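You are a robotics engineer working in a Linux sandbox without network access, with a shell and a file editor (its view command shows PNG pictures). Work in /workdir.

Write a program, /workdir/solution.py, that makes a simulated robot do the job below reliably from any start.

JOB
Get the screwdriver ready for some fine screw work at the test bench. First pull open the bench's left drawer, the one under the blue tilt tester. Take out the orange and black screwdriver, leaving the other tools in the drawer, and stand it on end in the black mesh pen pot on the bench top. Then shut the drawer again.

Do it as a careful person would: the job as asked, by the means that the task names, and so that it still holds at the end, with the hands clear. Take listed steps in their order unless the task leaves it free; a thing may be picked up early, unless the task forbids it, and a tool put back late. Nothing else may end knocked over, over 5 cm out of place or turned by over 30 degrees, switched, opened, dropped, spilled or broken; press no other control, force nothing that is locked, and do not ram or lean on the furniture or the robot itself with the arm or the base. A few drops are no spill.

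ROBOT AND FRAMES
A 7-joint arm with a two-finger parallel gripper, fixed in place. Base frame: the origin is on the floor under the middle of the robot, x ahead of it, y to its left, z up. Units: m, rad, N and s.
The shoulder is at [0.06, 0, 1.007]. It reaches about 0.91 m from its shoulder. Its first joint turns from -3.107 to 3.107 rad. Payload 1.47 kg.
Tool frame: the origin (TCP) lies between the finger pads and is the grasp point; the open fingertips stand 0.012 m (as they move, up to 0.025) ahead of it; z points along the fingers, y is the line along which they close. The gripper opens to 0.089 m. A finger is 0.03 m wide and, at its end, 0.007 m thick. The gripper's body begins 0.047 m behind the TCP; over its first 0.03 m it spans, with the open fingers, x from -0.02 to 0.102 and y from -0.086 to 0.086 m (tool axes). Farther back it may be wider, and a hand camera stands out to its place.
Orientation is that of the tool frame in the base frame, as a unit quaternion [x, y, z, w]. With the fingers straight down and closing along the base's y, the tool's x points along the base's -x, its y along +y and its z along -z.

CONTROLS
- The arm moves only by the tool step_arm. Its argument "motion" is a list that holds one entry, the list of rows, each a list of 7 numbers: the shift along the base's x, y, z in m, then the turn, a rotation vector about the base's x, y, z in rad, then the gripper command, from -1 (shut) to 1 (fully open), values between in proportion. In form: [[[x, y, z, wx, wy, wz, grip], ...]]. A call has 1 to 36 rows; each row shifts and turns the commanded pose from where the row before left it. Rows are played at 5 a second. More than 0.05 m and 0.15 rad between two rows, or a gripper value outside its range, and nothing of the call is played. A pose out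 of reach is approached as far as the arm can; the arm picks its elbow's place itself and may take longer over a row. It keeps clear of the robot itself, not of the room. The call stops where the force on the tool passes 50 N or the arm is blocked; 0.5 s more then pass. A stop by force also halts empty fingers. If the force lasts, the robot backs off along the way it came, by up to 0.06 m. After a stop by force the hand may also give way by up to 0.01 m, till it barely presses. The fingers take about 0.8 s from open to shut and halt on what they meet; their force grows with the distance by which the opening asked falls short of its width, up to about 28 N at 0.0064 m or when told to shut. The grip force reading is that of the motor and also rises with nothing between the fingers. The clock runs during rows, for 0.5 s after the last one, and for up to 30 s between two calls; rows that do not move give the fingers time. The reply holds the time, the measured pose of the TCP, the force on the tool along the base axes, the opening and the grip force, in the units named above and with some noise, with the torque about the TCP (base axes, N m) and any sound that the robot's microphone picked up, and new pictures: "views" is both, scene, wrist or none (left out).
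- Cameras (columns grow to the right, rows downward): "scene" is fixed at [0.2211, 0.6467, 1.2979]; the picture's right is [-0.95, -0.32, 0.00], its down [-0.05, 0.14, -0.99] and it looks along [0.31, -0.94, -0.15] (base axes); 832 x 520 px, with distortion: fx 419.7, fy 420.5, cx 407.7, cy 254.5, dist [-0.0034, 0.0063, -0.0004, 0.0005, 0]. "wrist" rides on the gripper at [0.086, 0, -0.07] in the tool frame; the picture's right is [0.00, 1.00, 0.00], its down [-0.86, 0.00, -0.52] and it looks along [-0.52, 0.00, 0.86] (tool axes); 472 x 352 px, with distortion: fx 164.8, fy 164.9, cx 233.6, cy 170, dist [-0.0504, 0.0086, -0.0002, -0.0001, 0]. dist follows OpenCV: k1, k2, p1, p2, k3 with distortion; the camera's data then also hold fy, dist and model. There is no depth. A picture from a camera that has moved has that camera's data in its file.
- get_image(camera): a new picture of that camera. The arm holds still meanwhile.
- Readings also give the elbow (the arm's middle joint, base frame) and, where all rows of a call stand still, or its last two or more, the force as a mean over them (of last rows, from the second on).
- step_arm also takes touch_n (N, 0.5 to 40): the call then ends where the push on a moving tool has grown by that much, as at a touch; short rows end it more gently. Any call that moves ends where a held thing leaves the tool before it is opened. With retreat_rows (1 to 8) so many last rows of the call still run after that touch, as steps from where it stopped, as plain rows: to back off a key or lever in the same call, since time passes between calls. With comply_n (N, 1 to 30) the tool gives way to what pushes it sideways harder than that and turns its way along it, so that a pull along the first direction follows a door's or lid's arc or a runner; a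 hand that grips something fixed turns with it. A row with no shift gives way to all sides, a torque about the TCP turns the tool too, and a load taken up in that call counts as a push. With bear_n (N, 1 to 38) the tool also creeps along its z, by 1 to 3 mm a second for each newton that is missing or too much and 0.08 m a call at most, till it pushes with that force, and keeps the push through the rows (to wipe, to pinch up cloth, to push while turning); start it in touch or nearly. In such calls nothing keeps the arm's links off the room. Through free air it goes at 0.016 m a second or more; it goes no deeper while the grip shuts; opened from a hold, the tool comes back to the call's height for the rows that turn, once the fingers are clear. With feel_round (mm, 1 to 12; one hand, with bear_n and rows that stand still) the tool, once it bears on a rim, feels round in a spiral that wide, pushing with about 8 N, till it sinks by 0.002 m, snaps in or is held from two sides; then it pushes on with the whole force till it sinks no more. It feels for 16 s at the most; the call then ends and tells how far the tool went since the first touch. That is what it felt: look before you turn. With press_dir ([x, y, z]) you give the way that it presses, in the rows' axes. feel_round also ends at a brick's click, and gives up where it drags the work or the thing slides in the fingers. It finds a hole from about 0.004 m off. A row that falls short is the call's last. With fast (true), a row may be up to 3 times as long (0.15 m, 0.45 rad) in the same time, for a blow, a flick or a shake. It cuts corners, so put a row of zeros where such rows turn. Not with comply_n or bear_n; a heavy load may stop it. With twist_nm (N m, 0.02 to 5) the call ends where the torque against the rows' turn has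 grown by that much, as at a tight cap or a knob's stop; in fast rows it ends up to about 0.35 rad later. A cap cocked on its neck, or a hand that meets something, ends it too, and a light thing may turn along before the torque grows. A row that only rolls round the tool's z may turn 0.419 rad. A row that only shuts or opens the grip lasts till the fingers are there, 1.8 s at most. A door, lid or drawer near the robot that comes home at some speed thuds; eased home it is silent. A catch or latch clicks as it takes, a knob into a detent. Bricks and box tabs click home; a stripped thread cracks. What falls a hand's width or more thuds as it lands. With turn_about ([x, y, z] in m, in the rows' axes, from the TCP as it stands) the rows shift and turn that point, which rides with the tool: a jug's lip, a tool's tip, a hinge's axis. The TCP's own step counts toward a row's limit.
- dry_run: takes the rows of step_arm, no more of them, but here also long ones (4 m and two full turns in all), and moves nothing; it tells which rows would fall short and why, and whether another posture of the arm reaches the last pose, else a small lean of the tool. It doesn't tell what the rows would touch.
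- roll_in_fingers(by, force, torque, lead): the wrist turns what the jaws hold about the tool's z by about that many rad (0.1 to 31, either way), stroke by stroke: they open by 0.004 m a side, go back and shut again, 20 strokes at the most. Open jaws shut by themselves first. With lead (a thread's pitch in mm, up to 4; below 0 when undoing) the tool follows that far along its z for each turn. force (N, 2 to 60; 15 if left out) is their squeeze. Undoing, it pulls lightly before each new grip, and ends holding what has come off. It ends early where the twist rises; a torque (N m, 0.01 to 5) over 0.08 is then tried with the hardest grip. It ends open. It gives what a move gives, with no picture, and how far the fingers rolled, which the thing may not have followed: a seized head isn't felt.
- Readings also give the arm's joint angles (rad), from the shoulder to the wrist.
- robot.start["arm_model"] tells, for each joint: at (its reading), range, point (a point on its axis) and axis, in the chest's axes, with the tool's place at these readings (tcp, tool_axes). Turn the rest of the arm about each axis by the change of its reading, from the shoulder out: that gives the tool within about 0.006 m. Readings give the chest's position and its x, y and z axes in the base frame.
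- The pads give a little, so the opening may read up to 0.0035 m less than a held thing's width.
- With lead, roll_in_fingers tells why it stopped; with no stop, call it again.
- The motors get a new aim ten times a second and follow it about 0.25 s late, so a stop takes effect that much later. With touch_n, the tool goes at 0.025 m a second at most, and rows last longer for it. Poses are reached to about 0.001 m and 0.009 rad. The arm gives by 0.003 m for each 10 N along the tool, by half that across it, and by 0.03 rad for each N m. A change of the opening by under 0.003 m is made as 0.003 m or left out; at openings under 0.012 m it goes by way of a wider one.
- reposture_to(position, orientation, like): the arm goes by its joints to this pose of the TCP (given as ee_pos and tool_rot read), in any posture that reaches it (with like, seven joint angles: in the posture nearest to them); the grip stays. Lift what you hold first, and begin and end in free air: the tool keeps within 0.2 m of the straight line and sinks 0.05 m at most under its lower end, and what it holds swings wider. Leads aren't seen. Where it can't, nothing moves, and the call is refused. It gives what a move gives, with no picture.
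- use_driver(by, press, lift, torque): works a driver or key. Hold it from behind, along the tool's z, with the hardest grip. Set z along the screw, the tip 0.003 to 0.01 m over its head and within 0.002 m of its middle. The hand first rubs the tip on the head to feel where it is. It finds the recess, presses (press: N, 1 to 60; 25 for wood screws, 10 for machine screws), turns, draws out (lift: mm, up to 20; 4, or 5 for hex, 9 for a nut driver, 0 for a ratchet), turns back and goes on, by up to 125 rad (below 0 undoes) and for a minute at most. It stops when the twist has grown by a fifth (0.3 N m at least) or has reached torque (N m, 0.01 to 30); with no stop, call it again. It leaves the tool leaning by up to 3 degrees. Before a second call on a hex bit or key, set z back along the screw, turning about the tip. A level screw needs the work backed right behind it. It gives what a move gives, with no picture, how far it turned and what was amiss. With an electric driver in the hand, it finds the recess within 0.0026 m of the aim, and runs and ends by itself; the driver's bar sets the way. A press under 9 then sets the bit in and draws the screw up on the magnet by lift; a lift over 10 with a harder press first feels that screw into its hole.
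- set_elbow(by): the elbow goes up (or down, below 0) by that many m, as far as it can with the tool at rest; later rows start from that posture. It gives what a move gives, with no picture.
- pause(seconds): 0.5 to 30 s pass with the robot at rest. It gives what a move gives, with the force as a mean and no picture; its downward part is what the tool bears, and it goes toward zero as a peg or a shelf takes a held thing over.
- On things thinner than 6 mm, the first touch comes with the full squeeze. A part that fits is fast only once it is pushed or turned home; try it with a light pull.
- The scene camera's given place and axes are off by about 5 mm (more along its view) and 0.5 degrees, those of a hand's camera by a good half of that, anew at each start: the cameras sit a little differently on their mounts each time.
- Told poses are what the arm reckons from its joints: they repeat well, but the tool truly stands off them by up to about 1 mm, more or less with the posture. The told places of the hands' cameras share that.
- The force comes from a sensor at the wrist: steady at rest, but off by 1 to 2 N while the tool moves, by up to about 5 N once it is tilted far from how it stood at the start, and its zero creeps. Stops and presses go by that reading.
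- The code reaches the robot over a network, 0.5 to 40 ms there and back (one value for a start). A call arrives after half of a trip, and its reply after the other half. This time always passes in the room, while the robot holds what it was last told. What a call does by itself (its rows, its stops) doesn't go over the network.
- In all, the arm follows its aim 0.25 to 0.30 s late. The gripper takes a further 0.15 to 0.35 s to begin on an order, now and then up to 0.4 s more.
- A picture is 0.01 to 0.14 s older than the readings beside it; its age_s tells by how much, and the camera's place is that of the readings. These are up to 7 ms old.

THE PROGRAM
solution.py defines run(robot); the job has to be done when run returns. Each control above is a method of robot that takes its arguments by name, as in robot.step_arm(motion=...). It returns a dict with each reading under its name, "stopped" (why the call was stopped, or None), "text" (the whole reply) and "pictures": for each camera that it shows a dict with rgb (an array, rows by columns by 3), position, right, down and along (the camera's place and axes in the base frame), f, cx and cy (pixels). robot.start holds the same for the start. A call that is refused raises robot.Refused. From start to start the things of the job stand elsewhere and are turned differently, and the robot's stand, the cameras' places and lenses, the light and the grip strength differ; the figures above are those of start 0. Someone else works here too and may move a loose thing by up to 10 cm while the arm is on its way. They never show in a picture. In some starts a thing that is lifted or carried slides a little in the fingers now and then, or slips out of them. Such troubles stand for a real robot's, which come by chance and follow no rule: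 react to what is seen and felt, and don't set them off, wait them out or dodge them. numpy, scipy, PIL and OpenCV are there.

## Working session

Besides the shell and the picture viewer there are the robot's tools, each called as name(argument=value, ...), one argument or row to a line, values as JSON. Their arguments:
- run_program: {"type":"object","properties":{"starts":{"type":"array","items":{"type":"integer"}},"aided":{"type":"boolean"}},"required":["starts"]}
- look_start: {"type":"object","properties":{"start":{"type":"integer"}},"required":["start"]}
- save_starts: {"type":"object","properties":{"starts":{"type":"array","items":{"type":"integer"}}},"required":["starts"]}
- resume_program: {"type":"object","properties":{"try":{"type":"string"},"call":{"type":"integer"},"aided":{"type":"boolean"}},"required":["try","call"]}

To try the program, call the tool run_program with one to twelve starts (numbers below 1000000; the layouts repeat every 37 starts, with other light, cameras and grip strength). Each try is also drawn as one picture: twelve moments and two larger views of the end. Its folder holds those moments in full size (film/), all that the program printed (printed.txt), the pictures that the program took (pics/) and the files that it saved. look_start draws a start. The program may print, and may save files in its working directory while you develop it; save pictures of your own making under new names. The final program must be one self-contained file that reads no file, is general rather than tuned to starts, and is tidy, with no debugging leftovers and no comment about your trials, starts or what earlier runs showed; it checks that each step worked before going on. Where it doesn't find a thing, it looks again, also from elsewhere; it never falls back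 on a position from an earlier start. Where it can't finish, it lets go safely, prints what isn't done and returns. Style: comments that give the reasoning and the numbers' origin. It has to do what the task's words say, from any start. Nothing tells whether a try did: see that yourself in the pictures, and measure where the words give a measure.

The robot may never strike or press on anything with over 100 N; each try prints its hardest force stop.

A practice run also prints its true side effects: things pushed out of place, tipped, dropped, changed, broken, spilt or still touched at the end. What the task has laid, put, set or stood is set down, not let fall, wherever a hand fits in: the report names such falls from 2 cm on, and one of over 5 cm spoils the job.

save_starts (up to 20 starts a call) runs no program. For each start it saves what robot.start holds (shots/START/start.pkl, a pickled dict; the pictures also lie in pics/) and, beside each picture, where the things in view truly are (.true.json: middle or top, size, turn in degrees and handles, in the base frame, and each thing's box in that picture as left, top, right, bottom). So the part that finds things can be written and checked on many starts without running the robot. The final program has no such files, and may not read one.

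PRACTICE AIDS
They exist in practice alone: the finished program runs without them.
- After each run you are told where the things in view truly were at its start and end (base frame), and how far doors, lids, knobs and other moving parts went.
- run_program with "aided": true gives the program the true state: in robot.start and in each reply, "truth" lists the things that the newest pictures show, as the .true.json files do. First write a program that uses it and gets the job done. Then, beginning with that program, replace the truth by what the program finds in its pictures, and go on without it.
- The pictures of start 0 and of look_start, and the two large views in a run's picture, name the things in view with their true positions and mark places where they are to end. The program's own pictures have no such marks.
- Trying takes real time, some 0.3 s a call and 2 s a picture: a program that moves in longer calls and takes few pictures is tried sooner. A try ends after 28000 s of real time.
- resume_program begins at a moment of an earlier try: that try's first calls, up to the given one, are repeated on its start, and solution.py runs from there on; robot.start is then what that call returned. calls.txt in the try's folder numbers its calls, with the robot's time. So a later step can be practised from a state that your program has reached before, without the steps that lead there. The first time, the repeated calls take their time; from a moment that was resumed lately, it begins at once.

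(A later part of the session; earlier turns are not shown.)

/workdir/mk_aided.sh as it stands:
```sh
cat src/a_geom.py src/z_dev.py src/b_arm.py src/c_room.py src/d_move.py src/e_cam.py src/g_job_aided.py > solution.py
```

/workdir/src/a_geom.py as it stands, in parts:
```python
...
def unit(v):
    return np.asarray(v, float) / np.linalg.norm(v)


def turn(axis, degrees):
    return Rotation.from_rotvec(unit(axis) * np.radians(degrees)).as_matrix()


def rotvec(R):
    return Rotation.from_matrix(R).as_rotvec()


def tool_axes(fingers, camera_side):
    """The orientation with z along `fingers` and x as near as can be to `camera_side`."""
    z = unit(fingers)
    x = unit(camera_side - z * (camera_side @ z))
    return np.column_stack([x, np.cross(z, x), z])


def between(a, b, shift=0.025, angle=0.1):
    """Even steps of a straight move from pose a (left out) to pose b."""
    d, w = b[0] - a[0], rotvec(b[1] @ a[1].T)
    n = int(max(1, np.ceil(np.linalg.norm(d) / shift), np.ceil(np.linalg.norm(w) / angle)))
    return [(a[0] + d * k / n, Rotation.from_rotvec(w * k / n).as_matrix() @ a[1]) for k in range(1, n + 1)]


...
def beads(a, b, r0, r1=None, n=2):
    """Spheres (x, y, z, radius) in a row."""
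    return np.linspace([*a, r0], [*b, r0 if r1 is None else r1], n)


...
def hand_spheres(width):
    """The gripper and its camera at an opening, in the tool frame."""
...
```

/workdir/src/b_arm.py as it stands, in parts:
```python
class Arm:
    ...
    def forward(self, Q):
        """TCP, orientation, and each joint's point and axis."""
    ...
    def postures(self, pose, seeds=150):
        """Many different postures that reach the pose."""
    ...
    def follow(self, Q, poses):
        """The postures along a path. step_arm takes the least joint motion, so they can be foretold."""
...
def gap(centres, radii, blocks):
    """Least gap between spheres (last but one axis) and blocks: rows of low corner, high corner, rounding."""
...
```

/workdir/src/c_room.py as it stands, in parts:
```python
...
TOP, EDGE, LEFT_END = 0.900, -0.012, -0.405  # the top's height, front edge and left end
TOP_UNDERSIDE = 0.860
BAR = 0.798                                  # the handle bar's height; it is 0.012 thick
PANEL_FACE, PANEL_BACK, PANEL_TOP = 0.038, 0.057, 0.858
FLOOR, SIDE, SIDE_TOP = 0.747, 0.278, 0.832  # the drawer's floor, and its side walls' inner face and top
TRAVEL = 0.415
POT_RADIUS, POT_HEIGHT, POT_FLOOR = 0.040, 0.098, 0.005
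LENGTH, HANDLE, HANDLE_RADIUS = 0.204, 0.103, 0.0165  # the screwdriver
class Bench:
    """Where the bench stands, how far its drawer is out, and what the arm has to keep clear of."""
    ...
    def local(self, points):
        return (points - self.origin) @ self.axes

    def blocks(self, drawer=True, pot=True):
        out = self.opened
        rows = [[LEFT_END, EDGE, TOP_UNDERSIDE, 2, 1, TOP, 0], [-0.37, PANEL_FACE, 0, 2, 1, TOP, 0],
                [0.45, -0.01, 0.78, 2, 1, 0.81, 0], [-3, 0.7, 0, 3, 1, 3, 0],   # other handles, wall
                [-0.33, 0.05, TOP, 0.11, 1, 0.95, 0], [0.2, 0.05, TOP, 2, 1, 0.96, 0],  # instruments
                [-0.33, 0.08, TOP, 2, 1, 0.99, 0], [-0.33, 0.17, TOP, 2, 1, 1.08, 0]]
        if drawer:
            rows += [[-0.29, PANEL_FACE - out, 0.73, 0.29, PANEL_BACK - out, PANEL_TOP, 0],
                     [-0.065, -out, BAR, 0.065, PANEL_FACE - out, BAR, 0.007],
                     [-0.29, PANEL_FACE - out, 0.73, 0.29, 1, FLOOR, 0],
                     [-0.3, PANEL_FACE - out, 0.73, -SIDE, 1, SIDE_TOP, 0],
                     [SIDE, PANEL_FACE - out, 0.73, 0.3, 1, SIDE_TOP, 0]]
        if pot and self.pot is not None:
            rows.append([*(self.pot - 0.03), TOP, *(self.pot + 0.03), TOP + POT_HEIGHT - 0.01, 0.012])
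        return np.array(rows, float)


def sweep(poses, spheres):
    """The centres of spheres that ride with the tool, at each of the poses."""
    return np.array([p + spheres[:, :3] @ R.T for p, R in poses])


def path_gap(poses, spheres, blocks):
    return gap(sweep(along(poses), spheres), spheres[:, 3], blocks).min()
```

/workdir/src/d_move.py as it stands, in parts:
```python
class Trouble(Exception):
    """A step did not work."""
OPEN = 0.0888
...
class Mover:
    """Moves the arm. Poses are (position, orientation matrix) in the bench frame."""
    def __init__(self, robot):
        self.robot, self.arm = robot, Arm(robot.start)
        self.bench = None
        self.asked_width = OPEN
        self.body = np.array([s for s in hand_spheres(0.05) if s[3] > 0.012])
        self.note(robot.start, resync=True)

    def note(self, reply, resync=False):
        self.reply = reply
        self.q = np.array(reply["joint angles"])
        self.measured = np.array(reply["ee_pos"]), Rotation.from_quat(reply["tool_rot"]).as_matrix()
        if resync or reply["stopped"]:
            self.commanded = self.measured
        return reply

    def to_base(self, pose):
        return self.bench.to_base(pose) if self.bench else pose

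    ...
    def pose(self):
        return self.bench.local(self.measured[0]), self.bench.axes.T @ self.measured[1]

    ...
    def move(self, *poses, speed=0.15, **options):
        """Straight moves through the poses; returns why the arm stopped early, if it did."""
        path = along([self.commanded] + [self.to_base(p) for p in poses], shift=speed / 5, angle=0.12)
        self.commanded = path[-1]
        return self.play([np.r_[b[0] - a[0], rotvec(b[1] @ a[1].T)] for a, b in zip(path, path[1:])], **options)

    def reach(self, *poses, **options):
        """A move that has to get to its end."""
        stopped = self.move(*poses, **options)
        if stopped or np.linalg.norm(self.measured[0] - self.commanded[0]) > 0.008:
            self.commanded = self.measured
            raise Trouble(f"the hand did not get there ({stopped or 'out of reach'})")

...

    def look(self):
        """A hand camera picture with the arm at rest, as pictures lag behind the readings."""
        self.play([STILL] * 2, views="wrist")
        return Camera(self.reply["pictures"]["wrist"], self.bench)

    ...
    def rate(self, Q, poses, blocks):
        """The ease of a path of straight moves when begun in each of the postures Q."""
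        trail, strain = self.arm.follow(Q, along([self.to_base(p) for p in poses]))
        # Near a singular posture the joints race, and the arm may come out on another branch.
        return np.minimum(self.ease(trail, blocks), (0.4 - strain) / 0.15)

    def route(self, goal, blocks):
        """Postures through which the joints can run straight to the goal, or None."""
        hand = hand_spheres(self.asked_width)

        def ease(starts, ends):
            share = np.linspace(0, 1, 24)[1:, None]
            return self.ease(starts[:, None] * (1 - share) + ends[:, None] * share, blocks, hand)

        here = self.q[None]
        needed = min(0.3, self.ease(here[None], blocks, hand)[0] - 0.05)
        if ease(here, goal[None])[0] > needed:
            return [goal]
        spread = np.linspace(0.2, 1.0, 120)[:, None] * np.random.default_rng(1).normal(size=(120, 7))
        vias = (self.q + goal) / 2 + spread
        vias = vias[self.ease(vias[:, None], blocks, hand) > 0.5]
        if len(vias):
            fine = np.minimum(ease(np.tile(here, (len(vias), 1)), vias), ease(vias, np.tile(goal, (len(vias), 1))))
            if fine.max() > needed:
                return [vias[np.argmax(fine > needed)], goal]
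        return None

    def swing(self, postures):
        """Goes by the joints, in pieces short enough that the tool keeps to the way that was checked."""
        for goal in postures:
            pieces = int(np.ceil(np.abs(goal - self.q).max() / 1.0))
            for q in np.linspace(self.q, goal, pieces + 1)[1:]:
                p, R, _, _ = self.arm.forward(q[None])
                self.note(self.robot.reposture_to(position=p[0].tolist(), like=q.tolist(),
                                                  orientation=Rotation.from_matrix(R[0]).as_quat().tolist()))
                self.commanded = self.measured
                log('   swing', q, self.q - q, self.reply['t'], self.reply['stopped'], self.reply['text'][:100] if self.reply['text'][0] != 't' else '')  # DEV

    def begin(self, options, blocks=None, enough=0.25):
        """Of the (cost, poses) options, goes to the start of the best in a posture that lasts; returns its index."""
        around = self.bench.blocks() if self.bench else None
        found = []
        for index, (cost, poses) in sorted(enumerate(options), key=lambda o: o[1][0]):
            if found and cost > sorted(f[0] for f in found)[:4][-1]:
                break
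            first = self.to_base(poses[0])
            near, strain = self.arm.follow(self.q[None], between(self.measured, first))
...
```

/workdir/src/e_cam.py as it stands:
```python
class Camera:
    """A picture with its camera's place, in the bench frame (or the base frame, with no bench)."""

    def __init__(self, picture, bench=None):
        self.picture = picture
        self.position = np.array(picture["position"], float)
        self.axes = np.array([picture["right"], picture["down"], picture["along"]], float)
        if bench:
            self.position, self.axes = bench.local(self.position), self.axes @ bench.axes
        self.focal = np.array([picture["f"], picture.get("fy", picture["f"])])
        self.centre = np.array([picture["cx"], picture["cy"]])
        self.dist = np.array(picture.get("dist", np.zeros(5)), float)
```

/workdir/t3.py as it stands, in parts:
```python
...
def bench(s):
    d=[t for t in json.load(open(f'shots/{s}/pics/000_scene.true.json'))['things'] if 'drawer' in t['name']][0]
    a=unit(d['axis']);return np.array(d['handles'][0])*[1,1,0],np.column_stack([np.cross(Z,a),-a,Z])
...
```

```bash
cd /workdir; cut -c1-200 runs/009_start5/log.txt | grep -v '^stopped'
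```

```text
TRIAL 12 0.014
  start    lean 12.3 d [ 0.    -0.213 -0.977] tip-pot [-0.001 -0.123  0.123] pot [0.155 0.019 0.949] 0 F [-1.6, 1.6, -4.4] 0.0328
  down     lean 11.3 d [ 0.    -0.196 -0.981] tip-pot [0.    0.011 0.006] pot [0.155 0.023 0.949] 0 F [-1.6, 1.4, -1.8] 0.0328
  let go   lean 12.3 d [ 0.    -0.213 -0.977] tip-pot [-0.001  0.009  0.006] pot [0.155 0.023 0.949] 0 F [-1.6, 1.4, -3.6] 0.0448
  20 s     lean 12.3 d [ 0.    -0.213 -0.977] tip-pot [-0.001  0.009  0.006] pot [0.155 0.023 0.949] 0 F [-1.6, 1.6, -3.6] 0.0448
TRIAL 7 0.018
  start    lean 12.3 d [ 0.    -0.213 -0.977] tip-pot [-0.001  0.01   0.015] pot [0.155 0.024 0.949] 0 F [-1.3, 1.3, -4.3] 0.0328
  down     lean 7.0 d [ 0.    -0.122 -0.993] tip-pot [0.    0.018 0.005] pot [0.155 0.024 0.949] 0 F [-1.8, 1.1, -3.0] 0.0328
  let go   lean 7.0 d [ 0.    -0.122 -0.993] tip-pot [0.    0.018 0.005] pot [0.155 0.024 0.949] 0 F [-2.0, 1.4, -3.4] 0.0452
  20 s     lean 7.0 d [ 0.    -0.122 -0.993] tip-pot [0.    0.018 0.005] pot [0.155 0.024 0.949] 0 F [-1.9, 1.5, -3.6] 0.0452
TRIAL 4 0.022
  start    lean 7.0 d [ 0.    -0.122 -0.993] tip-pot [0.001 0.019 0.015] pot [0.155 0.025 0.949] 0 F [-2.0, 1.6, -4.5] 0.0324
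  down     lean 4.0 d [ 0.    -0.07  -0.998] tip-pot [0.    0.022 0.004] pot [0.155 0.025 0.949] 0 F [-2.4, 1.4, -3.3] 0.0324
  let go   lean 9.6 d [ 0.053  0.158 -0.986] tip-pot [0.    0.024 0.002] pot [0.155 0.025 0.949] 0 F [-2.5, 1.7, -3.5] 0.0452
  20 s     lean 9.6 d [ 0.053  0.158 -0.986] tip-pot [0.    0.024 0.002] pot [0.155 0.025 0.949] 0 F [-2.2, 1.4, -3.5] 0.0452
TRIAL 7 0.023
  start    lean 23.7 d [ 0.158  0.37  -0.916] tip-pot [0.014 0.02  0.011] pot [0.157 0.028 0.949] 0 F [-3.1, 1.6, -5.1] 0.0312
  down     lean 7.1 d [ 0.    -0.124 -0.992] tip-pot [0.004 0.018 0.006] pot [0.153 0.032 0.95 ] 1 F [-0.9, 1.5, -2.6] 0.0316
  let go   lean 7.1 d [ 0.    -0.124 -0.992] tip-pot [0.004 0.018 0.006] pot [0.153 0.032 0.95 ] 1 F [-1.1, 1.5, -2.7] 0.0452
  20 s     lean 7.2 d [-0.018 -0.124 -0.992] tip-pot [0.001 0.018 0.006] pot [0.153 0.032 0.95 ] 1 F [-1.3, 1.5, -2.8] 0.0452
TRIAL 15 0.008
  start    lean 8.2 d [-0.018 -0.141 -0.99 ] tip-pot [0.001 0.017 0.015] pot [0.153 0.032 0.949] 0 F [-1.4, 1.6, -4.0] 0.0312
  down     lean 15.3 d [ 0.    -0.263 -0.965] tip-pot [0.002 0.006 0.008] pot [0.152 0.033 0.95 ] 2 F [-1.2, 1.7, -2.8] 0.0316
  let go   lean 23.9 d [ 0.    -0.405 -0.915] tip-pot [ 0.002 -0.014  0.008] pot [0.152 0.031 0.949] 0 F [-1.1, 1.3, -3.0] 0.0452
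  20 s     lean 23.9 d [ 0.    -0.405 -0.915] tip-pot [ 0.002 -0.014  0.008] pot [0.152 0.031 0.949] 0 F [-1.3, 1.4, -2.8] 0.0452
TRIAL 0 0.0
  start    lean 25.2 d [-0.018 -0.426 -0.905] tip-pot [ 0.    -0.012  0.019] pot [0.152 0.031 0.949] 0 F [-0.4, 1.1, -2.9] 0.0312
  down     lean 1.0 d [ 0.018  0.    -1.   ] tip-pot [0.002 0.    0.004] pot [0.152 0.031 0.949] 0 F [-1.7, 1.2, -3.3] 0.0316
  let go   lean 1.4 d [ 0.018 -0.018 -1.   ] tip-pot [ 0.002 -0.002  0.004] pot [0.152 0.031 0.949] 0 F [-1.8, 1.6, -3.4] 0.0452
  20 s     lean 1.4 d [ 0.018 -0.018 -1.   ] tip-pot [ 0.002 -0.002  0.004] pot [0.152 0.031 0.949] 0 F [-1.7, 1.6, -3.5] 0.0452
```

```bash
cd /workdir; cut -c1-220 runs/008_start0/log.txt; echo; cut -c1-220 runs/008_start2/log.txt; cat src/x1.py; tail -n 3 runs/007_start0/printed.txt runs/007_start2/printed.txt runs/007_start4/printed.txt | cut -c1-300
```

```text
begin 0 1 cost 0.00 total 0.78 ease 2.35 [-1.844 -1.228  0.55   2.116  1.308  1.593 -0.837] 1
   swing [-1.925 -0.987  0.553  1.699  0.831  2.091  1.051] [ 0.082  0.039  0.012  0.011 -0.047 -0.054  0.04 ] 1.8 None 
   swing [-1.884 -1.107  0.551  1.908  1.069  1.842  0.107] [ 0.193  0.103  0.021  0.015 -0.134 -0.154  0.081] 3.5 None 
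   swing [-1.844 -1.228  0.55   2.116  1.308  1.593 -0.837] [ 0.422  0.231  0.005  0.033 -0.299 -0.375  0.135] 5.2 None 
would fall short: row 2 (row 2: the arm would meet the robot's body; short by 0.288 m and 0.0 rad; no clear posture reaches the last pose from here) ['stopped', 'text', 'would fall short', 'truth', 'pictures']

begin 0 1 cost 0.00 total 0.59 ease 1.06 [-0.244 -0.976 -0.547  2.154 -0.975  1.184  0.682] 1
   swing [-0.751 -0.613 -0.311  1.706 -0.498  1.659  1.24 ] [-0.017 -0.001  0.007  0.004  0.009 -0.008 -0.008] 1.4 None 
   swing [-0.244 -0.976 -0.547  2.154 -0.975  1.184  0.682] [-0.512  0.187  0.184  0.049  0.411 -0.283 -0.275] 3.2 None 
would fall short: row 2 (row 2: the arm would meet the robot's body; short by 0.217 m and 0.0 rad; another posture of the arm reaches the last pose) ['stopped', 'text', 'would fall short', 'truth', 'pictures']
def job(robot):
    m = Mover(robot)
    sh = m.arm.shoulder
    out = unit((m.measured[0] - sh) * [1, 1, 0])
    m.begin([(0, [(sh * [1, 1, 0] + out * 0.42 + Z * 1.25, tool_axes(out - Z * 0.9, Z))])])
    p,R=m.measured
    r=robot.dry_run(motion=[[[0,0,-0.1,0,0,0,1],[-0.4,0.2,-0.2,0,0,0,1]]]); log(r['text'], list(r))
==> runs/007_start0/printed.txt <==
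  File "solution.py", line 340, in swing
    raise Trouble("the arm did not take the posture asked")
<run_path>.Trouble: the arm did not take the posture asked

==> runs/007_start2/printed.txt <==
  File "solution.py", line 340, in swing
    raise Trouble("the arm did not take the posture asked")
<run_path>.Trouble: the arm did not take the posture asked

==> runs/007_start4/printed.txt <==
  File "solution.py", line 340, in swing
    raise Trouble("the arm did not take the posture asked")
<run_path>.Trouble: the arm did not take the posture asked
```

```bash
cd /workdir; mkdir -p old; cp -r src old/src1
python3 - <<'EOF'
import re
s=open('src/d_move.py').read()
i=s.index("    def route(self")
s=s[:i]+'''    def route(self, goal, blocks):
        """Postures through which the joints can run straight to the goal, or None."""
        hand = np.vstack([hand_spheres(self.asked_width), self.load])

        def ease(starts, ends):
            share = np.linspace(0, 1, 24)[1:, None]
            return self.ease(starts[:, None] * (1 - share) + ends[:, None] * share, blocks, hand)

        here = self.q[None]
        needed = min(0.3, self.ease(here[None], blocks, hand)[0] - 0.05)
        if ease(here, goal[None])[0] > needed:
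            return [goal]
        spread = np.linspace(0.2, 1.0, 120)[:, None] * np.random.default_rng(1).normal(size=(120, 7))
        vias = (self.q + goal) / 2 + spread
        vias = vias[self.ease(vias[:, None], blocks, hand) > 0.5]
        if len(vias):
            fine = np.minimum(ease(np.tile(here, (len(vias), 1)), vias), ease(vias, np.tile(goal, (len(vias), 1))))
            if fine.max() > needed:
                return [vias[np.argmax(fine > needed)], goal]
        return None

    def swing(self, postures):
        """Goes by the joints, in pieces short enough that the tool keeps to the way that was checked."""
        for goal in postures:
            pieces = int(np.ceil(np.abs(goal - self.q).max() - 0.02))
            for q in np.linspace(self.q, goal, pieces + 1)[1:]:
                p, R, _, _ = self.arm.forward(q[None])
                self.note(self.robot.reposture_to(position=p[0].tolist(), like=q.tolist(),
                                                  orientation=Rotation.from_matrix(R[0]).as_quat().tolist()))
                self.commanded = self.measured
                if np.abs(self.q - q).max() > 0.1 or self.reply['stopped']: log('   swing off', q, self.q - q, self.reply['stopped'])  # DEV
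                if self.reply["stopped"]:
                    raise Trouble(f"the arm was stopped ({self.reply['stopped']})")

    def begin(self, options, blocks=None, reluctance=0.25):
        """Of the (cost, poses) options, goes to the start of the best in a posture that lasts; returns its index."""
        around = self.bench.blocks() if self.bench else None
        blocks = around if blocks is None else blocks
        found = []
        for index, (cost, poses) in sorted(enumerate(options), key=lambda o: o[1][0]):
            if found and cost > sorted(f[0] for f in found)[:4][-1]:
                break
            first = self.to_base(poses[0])
            near, strain = self.arm.follow(self.q[None], between(self.measured, first))
            Q = np.vstack([near[strain < 1, -1], self.arm.postures(first)])
            if len(Q):
                ease = self.rate(Q, poses, blocks)
                total = cost + 3 * (1 - np.minimum(ease, 1)) + reluctance * np.linalg.norm(Q - self.q, axis=1)
                found += [(total[k], index, Q[k]) for k in np.argsort(total)[:6] if ease[k] > 0.25]
        for total, index, q in sorted(found, key=lambda f: f[0])[:16]:
            way = self.route(q, around)
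            try:
                if way:
                    self.swing(way)
                    # The arm may settle with its elbow elsewhere than asked, so the path is rated afresh.
                    ease = self.rate(self.q[None], options[index][1], blocks)[0]
                    log('begin', index, len(options), 'cost %.2f total %.2f ease %.2f' % (options[index][0], total, ease), q, len(way), self.reply['t'])  # DEV
                    if ease > 0.1:
                        return index
            except self.robot.Refused as e:
                log('refused', e)  # DEV
                continue
        return None
'''
s=s.replace("        self.asked_width = OPEN\n","        self.asked_width = OPEN\n        self.load = np.zeros((0, 4))  # spheres round what is held, in the tool frame\n",1)
s=s.replace('''        return Camera(self.reply["pictures"]["wrist"], self.bench)''','''        camera = Camera(self.reply["pictures"]["wrist"], self.bench)
        record(self, camera, label)  # DEV
        return camera''').replace("def look(self):","def look(self, label=''):")
open('src/d_move.py','w').write(s)
EOF
cat > src/z_dev.py <<'EOF'
import pickle, sys
np.set_printoptions(precision=3, suppress=True, linewidth=250)
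REC = []
def log(*a):
    with open('log.txt', 'a') as f: print(*a, file=f)
def truth(reply, name):
    x = [t for t in reply.get('truth') or [] if name in t['name']]
    return x[0] if x else None
def true_driver(reply, bench):
    t = truth(reply, 'screwdriver')
    if t is None: return None
    c, h = bench.local(np.array(t['centre'])), bench.local(np.array(t['handles'][0]))
    d = unit(c - h)
    return c - d * LENGTH / 2, d
def true_pot(reply, bench):
    t = truth(reply, 'pot')
    return t and bench.local(np.array(t['centre']))[:2]
def record(m, cam, label):
    REC.append((label, cam.picture, m.reply.get('truth'), m.bench.place if m.bench else None, m.bench.opened if m.bench else 0, m.measured, m.width))
    if m.bench and m.reply.get('truth'):
        d = true_driver(m.reply, m.bench); P, R = m.pose
        log('SNAP', len(REC) - 1, label, 't', m.reply['t'], 'drv', *(d or ()), 'inhand', *(((d[0] - P) @ R, d[1] @ R) if d and m.asked_width == 0 else ()), 'pot', true_pot(m.reply, m.bench))
    else:
        log('SNAP', len(REC) - 1, label, 't', m.reply['t'])
EOF
cat > src/f_plan.py <<'EOF'
LEAN = 8         # degrees: at much less it may topple either way, and from about 13 on its tip skids
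RESTING = 0.033  # from the pot's middle to the axis, at the rim: the collar touches at 0.030, so 0.003 makes sure


def pitched(degrees, camera_side=Z, yaw=0):
    """Fingers towards the bench, so many degrees below level, then turned about the vertical."""
    return turn(Z, yaw) @ turn(X, -degrees) @ tool_axes(Y, camera_side)


def backed(pose, by):
    return pose[0] - pose[1][:, 2] * by, pose[1]


def shifted(pose, by):
    return pose[0] + by, pose[1]


# The screwdriver's place is a pair: its butt, and the unit vector from there to its tip.
def seen_from(pose, driver):
    return (driver[0] - pose[0]) @ pose[1], driver[1] @ pose[1]


def carried_by(pose, grip):
    return pose[0] + pose[1] @ grip[0], pose[1] @ grip[1]


def driver_spheres(butt, d):
    return np.vstack([beads(butt + d * 0.015, butt + d * (HANDLE - 0.012), HANDLE_RADIUS, 0.013, 6),
                      beads(butt + d * HANDLE, butt + d * (LENGTH - 0.004), 0.004, n=9)])


def in_pot(bench, driver):
    tip = driver[0] + driver[1] * LENGTH
    return np.linalg.norm(tip[:2] - bench.pot) < POT_RADIUS + 0.005 and TOP - 0.02 < tip[2] < TOP + POT_HEIGHT - 0.03


def standing(grip, pot, heading, tip_height, offset):
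    """The tool's pose that leans the screwdriver away from the hand, its collar `offset` past the pot's middle."""
    R = turn(Z, heading) @ turn(X, -LEAN) @ tool_axes(-Z, Y) @ tool_axes(grip[1], Z).T
    offset -= (POT_HEIGHT - POT_FLOOR) * np.tan(np.radians(LEAN))
    tip = np.r_[pot, tip_height] + turn(Z, heading) @ Y * offset
    return tip - R @ (grip[0] + grip[1] * LENGTH), R


GRASP_WIDTH = 0.046


def grasps(bench, driver):
    """Poses, with their costs, that take the handle with the camera on the butt's side."""
    butt, d = driver
    hand = hand_spheres(GRASP_WIDTH)
    tips, walls, floors = hand[hand[:, 2] > -0.005], bench.blocks(floor=False), bench.blocks()
    square = tool_axes(d, Y * abs(d[2]) * 0.5 - Z)[:, 0]  # from above, or from the front where it stands
    rolls = (0, -8, 8, -15, 15, -22, 22, -30, 30) if abs(d[2]) < 0.4 else range(-90, 91, 15)
    found = []
    for pitch, roll, s in product(range(-30, 31, 10), rolls, (0.05, 0.035, 0.065)):
        R = turn(d, roll) @ tool_axes(square, -d) @ turn(Y, -pitch)
        for back in (0.006, 0.010, 0.013, 0.016, 0.019):
            at = butt + d * s - R[:, 2] * back, R
            if gap(sweep([at], tips), tips[:, 3], floors)[0] > 0.003:
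                break
        else:
            continue
        room = min(path_gap([backed(at, 0.11), at], hand, walls), path_gap([at], hand[hand[:, 3] > 0.012], floors))
        if room > 0.004:
            cost = abs(pitch - 10) / 25 + abs(roll) / max(rolls) * 2 + abs(s - 0.05) * 20 + max(0, 0.016 - room) * 150
            found.append((cost + max(0, back - 0.013) * 100, at))
    return sorted(found, key=lambda f: f[0])


def way_out(bench, at, driver):
    """From the grasp to free air over the drawer."""
    butt, d = driver
    if in_pot(bench, driver):
        drawn = shifted(at, -d * 0.13)
        return [drawn, shifted(drawn, Z * 0.02)]
    if butt[2] > TOP_UNDERSIDE:
        return [shifted(at, Z * 0.03), shifted(at, Z * 0.12)]
    out = min(0, EDGE - 0.05 - max(butt[1], butt[1] + d[1] * LENGTH), -0.1 - at[0][1])
    clear = backed(shifted(at, Z * 0.025 + Y * out), 0.01)
    return [shifted(at, Z * 0.02), clear, backed(shifted(clear, Z * (0.89 - clear[0][2])), 0.04)]


def ways_in(bench, start, grip, body):
    """Paths, with their costs and headings, that bring the screwdriver from `start` into the pot."""
    load, blocks = np.vstack([body, driver_spheres(*grip)]), bench.blocks()
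    needed = min(0.015, path_gap([start], load, blocks) - 0.002)
    for heading in (0, 25, -25, 50, -50):
        over = standing(grip, bench.pot, heading, TOP + POT_HEIGHT + 0.025, 0.01)
        hover = shifted(over, turn(Z, heading) @ [-0.07, -0.07, 0])
        down = standing(grip, bench.pot, heading, TOP + POT_FLOOR, RESTING)
        last = [hover, over, down, backed(down, 0.08)]
        if path_gap(last, body, blocks) < 0.006:
            continue
        # It is turned about the vertical while it still lies level, low over the drawer, and then raised on end.
        level = np.array([(start[0][0] + hover[0][0]) / 2, -0.19, 1.0]), \
            turn(Z, heading) @ turn(X, LEAN - 90) @ turn(Z, -heading) @ over[1]
        for stages in ([level], []):
            goal = (stages + last)[0]
            w = rotvec(goal[1] @ start[1].T)
            for w in [w] + ([w - unit(w) * 2 * np.pi] if np.linalg.norm(w) > 2 else []):
                half = (start[0] + goal[0]) / 2 + Z * 0.02, Rotation.from_rotvec(w / 2).as_matrix() @ start[1]
                path = [start, half] + stages + [hover]
                if path_gap(path, load, blocks) > needed:
                    yield abs(heading) / 60 + (np.linalg.norm(w) + len(stages)) / 6, heading, path, last[1:]
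EOF
cat > src/g_job_aided.py <<'EOF'
BY_HAND = 0.14


def go(m, options, what, **more):
    index = m.begin(options, **more)
    if index is None:
        raise Trouble(f"no way for the arm to {what}")
    return index


def view(m, x, y, z, pitch, yaw=0, label=''):
    m.grip(OPEN) if m.asked_width < OPEN else None
    go(m, [(abs(more) / 30, [(np.array([x, y, z]), pitched(pitch, Z, yaw + more))]) for more in (0, -15, 15, -30, 30)], 'look')
    return m.look(label)


def by_handle(m, goal):
    b = m.bench
    options = []
    for side, yaw in product((X, -X), (0, -12, 12, -24, 24)):
        R = pitched(12, side, yaw)
        at, end = (backed((Z * BAR - Y * out, R), 0.003) for out in (b.opened, goal))
        options.append((abs(yaw) / 30, [backed(at, 0.06), at, end, backed(end, 0.05)]))
    m.grip(0.036)
    pre, at, end, away = options[go(m, options, 'handle')][1]
    m.reach(pre)
    m.look('handle')
    m.reach(backed(at, 0.03))
    m.reach(at, touch_n=6)
    m.grip(0)
    log('width', m.width)
    if goal > 0:
        m.move(end, speed=0.06, comply_n=10)
    else:
        m.move(shifted(end, -Y * 0.015), speed=0.06, comply_n=10)
        m.commanded = m.measured
        m.move(shifted(m.pose, Y * 0.025), touch_n=10, speed=0.02)
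    m.commanded = m.measured
    log('slid', m.pose[0], m.width, m.reply['contact_force'], m.reply['stopped'])
    b.opened = goal
    m.grip(0.036)
    m.reach(backed(m.pose, 0.05))


def by_panel(m, goal):
    b = m.bench
    options = []
    for side, x in product((X, -X), (0, -0.1, -0.2)):
        at, end = ((np.array([x, (PANEL_FACE + PANEL_BACK) / 2 - out, PANEL_TOP - 0.002]), tool_axes(-Z, side))
                   for out in (b.opened, goal))
        options.append((abs(x) * 4, [backed(at, 0.06), at, end, backed(end, 0.06)]))
    m.grip(0.044)
    pre, at, end, away = options[go(m, options, 'panel', blocks=b.blocks(opened=max(goal, b.opened)))][1]
    m.reach(pre)
    m.look('panel')
    m.reach(backed(at, 0.03))
    m.reach(at, touch_n=6)
    m.grip(0); log('pinch', m.width, m.reply['contact_force'])
    m.grip(0.027)
    m.reach(shifted(end, Y * np.sign(goal - b.opened) * 0.015), speed=0.07)
    log(m.move(end, touch_n=8))
    m.grip(0); log('pinch', m.width, m.reply['contact_force'], m.pose[0])
    b.opened = (PANEL_FACE + PANEL_BACK) / 2 - m.pose[0][1]
    m.grip(0.044)
    m.reach(backed(m.pose, 0.06))


def see(m):
    p = true_pot(m.reply, m.bench)
    if p is not None: m.bench.pot = p
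    return true_driver(m.reply, m.bench)


def pick(m, driver):
    b = m.bench
    options, info = [], []
    found = grasps(b, driver)
    for cost, at in found[:12]:
        grip, out = seen_from(at, driver), way_out(b, at, driver)
        load = np.vstack([m.body, driver_spheres(*grip)])
        if path_gap([at] + out, load, b.blocks(floor=False, pot=False)) < min(0.002, path_gap([at], load, b.blocks(floor=False, pot=False)) - 0.002):
            continue
        for more, heading, path, last in ways_in(b, out[-1], grip, m.body):
            options.append((cost + more, [backed(at, 0.11), at] + out + path[1:] + last)); info.append((at, out))
    log('grasps', len(found), len(options))
    m.grip(GRASP_WIDTH)
    at, out = info[go(m, options, 'pick')]
    log('grasp', seen_from(at, driver), at[1][:, 2])
    for back in (0.11, 0.035):
        m.reach(backed(at, back)); m.look('pre')
        now = see(m)
        if now is None or np.linalg.norm(now[0] - driver[0]) > 0.004:
            log('!!! MOVED'); m.reach(backed(at, 0.11)); return None
    log(m.move(at, touch_n=5))
    m.grip(0); log('width', m.width, m.reply['contact_force']); m.look('gripped')
    stopped = m.move(*out)
    m.look('lifted')
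    if stopped or m.width < 0.02:
        log('!!! LOST', stopped, m.width, m.reply['text'][-300:]); m.reach(out[-1]); m.look('lost'); return None
    return seen_from(m.pose, see(m))


def place(m, grip):
    b = m.bench
    m.load = driver_spheres(*grip)
    ways = list(ways_in(b, m.pose, grip, m.body))
    _, heading, path, last = ways[go(m, [(c, p + l) for c, _, p, l in ways], 'place', reluctance=2)]
    log('heading', heading, len(path))

    def step(label, *poses, **options):
        stopped = m.move(*poses, **options)
        text = m.reply['text']
        m.look(label)
        if m.width < 0.02 or (stopped and label != 'down'):
            log('!!! LOST', label, stopped, m.width, text[-300:]); return None
        return seen_from(m.pose, see(m))
    grip = step('hover', *path[1:])
    grip = grip and step('over', standing(grip, b.pot, heading, TOP + POT_HEIGHT + 0.025, 0.01), speed=0.1)
    grip = grip and step('in', standing(grip, b.pot, heading, TOP + POT_FLOOR + 0.015, 0.01), touch_n=3)
    if grip:
        m.move(standing(grip, b.pot, heading, TOP + POT_FLOOR + 0.008, RESTING), speed=0.03)
        step('down', standing(grip, b.pot, heading, TOP - 0.008, RESTING), touch_n=2, speed=0.006)
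    m.load = np.zeros((0, 4))
    m.grip(0.046); m.look('let go')
    m.grip(0.07)
    m.reach(backed(m.pose, 0.08), speed=0.06); m.look('away')


def run(robot):
    try:
        job(robot)
    finally:
        pickle.dump(REC, open('rec.pkl', 'wb'))


def job(robot):
    m = Mover(robot)
    t = truth(m.reply, 'drawer'); a = unit(t['axis'])
    real = Bench(*t['handles'][0][:2], round(np.degrees(np.arctan2(a[1], a[0])) - 270))
    real.pot = true_pot(m.reply, real)
    if real.pot is None: real.pot = np.array([0.155, 0.019])
    m.bench = b = real
    view(m, -0.12, -0.17, 1.12, 45, label='bench')
    view(m, 0.0, -0.17, 0.95, 25, label='bench'); see(m)
    by_handle(m, BY_HAND)
    by_panel(m, TRAVEL)
    try:
        for attempt in range(5):
            view(m, 0, -0.25, 1.02, 62, label='drawer')
            driver = see(m)
            if attempt == 0:
                view(m, -0.12, -0.29, 1.0, 58, label='drawer2'); driver = see(m)
            if driver is None:
                view(m, 0.05, -0.2, 1.15, 35, label='top'); driver = see(m)
            if driver is None or driver[0][2] < 0.7:
                log('!!! GONE'); break
            grip = pick(m, driver)
            if grip:
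                place(m, grip)
                view(m, b.pot[0] - 0.1, -0.14, 1.12, 25, -20, label='check')
                driver = see(m)
                if driver and in_pot(b, driver) and driver[1][2] < -0.95:
                    break
                log('!!! NOT STANDING')
    except Trouble as e:
        log('!!! TROUBLE', e); return
    by_panel(m, BY_HAND)
    by_handle(m, 0)
    view(m, 0.1, -0.17, 1.12, 35, label='end')
    log('END', truth(m.reply, 'screwdriver'))
EOF
python3 - <<'EOF'
s=open('/workdir/src/c_room.py').read()
s=s.replace('''    def blocks(self, drawer=True, pot=True):
        out = self.opened
''','''    def blocks(self, opened=None, floor=True, pot=True):
        out = self.opened if opened is None else opened
''')
s=s.replace('''        if drawer:
            rows += [[-0.29, PANEL_FACE - out, 0.73, 0.29, PANEL_BACK - out, PANEL_TOP, 0],
                     [-0.065, -out, BAR, 0.065, PANEL_FACE - out, BAR, 0.007],
                     [-0.29, PANEL_FACE - out, 0.73, 0.29, 1, FLOOR, 0],
                     [-0.3, PANEL_FACE - out, 0.73, -SIDE, 1, SIDE_TOP, 0],
                     [SIDE, PANEL_FACE - out, 0.73, 0.3, 1, SIDE_TOP, 0]]
''','''        rows += [[-0.29, PANEL_FACE - out, 0.73, 0.29, PANEL_BACK - out, PANEL_TOP, 0],
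                 [-0.065, -out, BAR, 0.065, PANEL_FACE - out, BAR, 0.007],
                 [-0.3, PANEL_FACE - out, 0.73, -SIDE, 1, SIDE_TOP, 0],
                 [SIDE, PANEL_FACE - out, 0.73, 0.3, 1, SIDE_TOP, 0]]
        if floor:
            rows.append([-0.29, PANEL_FACE - out, 0.73, 0.29, 1, FLOOR, 0])
''')
open('/workdir/src/c_room.py','w').write(s)
s=open('/workdir/src/a_geom.py').read()
open('/workdir/src/a_geom.py','w').write('from itertools import product\n\n'+s)
EOF
echo 'cat src/a_geom.py src/z_dev.py src/b_arm.py src/c_room.py src/d_move.py src/e_cam.py src/f_plan.py src/g_job_aided.py > solution.py' > mk_aided.sh; sh mk_aided.sh
cat > t4.py <<'EOF'
import time; from solution import *
import solution; solution.log=print
for run_ in ('007_start14','007_start5','007_start9','007_start3'):
    R=pickle.load(open(f'runs/{run_}/rec.pkl','rb')); r=[r for r in R if r[0]=='drawer'][0]
    b=Bench(*r[3]); b.opened=0.415; b.pot=np.array([.155,.019])
    drv=true_driver({'truth':r[2]},b); t=time.time(); G=grasps(b,drv)
    print(run_,drv,len(G),time.time()-t)
    for c,at in G[:3]: print('  %.2f'%c,seen_from(at,drv),at[1][:,2],at[0])
EOF
python3 t4.py
```

```text
007_start14 (array([-0.169, -0.055,  0.762]), array([0.959, 0.284, 0.   ])) 0 0.24072813987731934
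007_start5 (array([-0.115, -0.277,  0.762]), array([-0.53 ,  0.848,  0.   ])) 42 0.24267935752868652
  0.40 (array([ 0.05 , -0.   ,  0.013]), array([-1.,  0.,  0.])) [ 0.  0. -1.] [-0.141 -0.235  0.775]
  0.60 (array([0.064, 0.   , 0.005]), array([-0.985,  0.   ,  0.174])) [-0.092  0.147 -0.985] [-0.148 -0.225  0.778]
  0.70 (array([0.065, 0.   , 0.013]), array([-1.,  0.,  0.])) [ 0.  0. -1.] [-0.149 -0.222  0.775]
007_start9 (array([-0.21 , -0.154,  0.762]), array([-0.301, -0.954,  0.   ])) 4 0.24645519256591797
  3.05 (array([0.033, 0.   , 0.007]), array([-0.94 , -0.   ,  0.342])) [-0.228 -0.287 -0.931] [-0.217 -0.182  0.78 ]
  3.08 (array([ 0.034, -0.   ,  0.013]), array([-0.985, -0.   ,  0.174])) [-0.183 -0.124 -0.975] [-0.217 -0.185  0.781]
  3.23 (array([ 0.035, -0.   ,  0.019]), array([-1., -0., -0.])) [-0.247  0.078 -0.966] [-0.216 -0.189  0.78 ]
007_start3 (array([-0.146, -0.344,  0.762]), array([-0.316,  0.949,  0.   ])) 7 0.24047136306762695
  2.20 (array([0.043, 0.   , 0.044]), array([-0.866, -0.   , -0.5  ])) [ 0.158 -0.474 -0.866] [-0.165 -0.287  0.778]
  2.29 (array([ 0.061, -0.   ,  0.038]), array([-0.94 , -0.   , -0.342])) [ 0.108 -0.324 -0.94 ] [-0.168 -0.277  0.777]
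  2.50 (array([0.056, 0.   , 0.051]), array([-0.866, -0.   , -0.5  ])) [ 0.158 -0.474 -0.866] [-0.169 -0.273  0.778]
```

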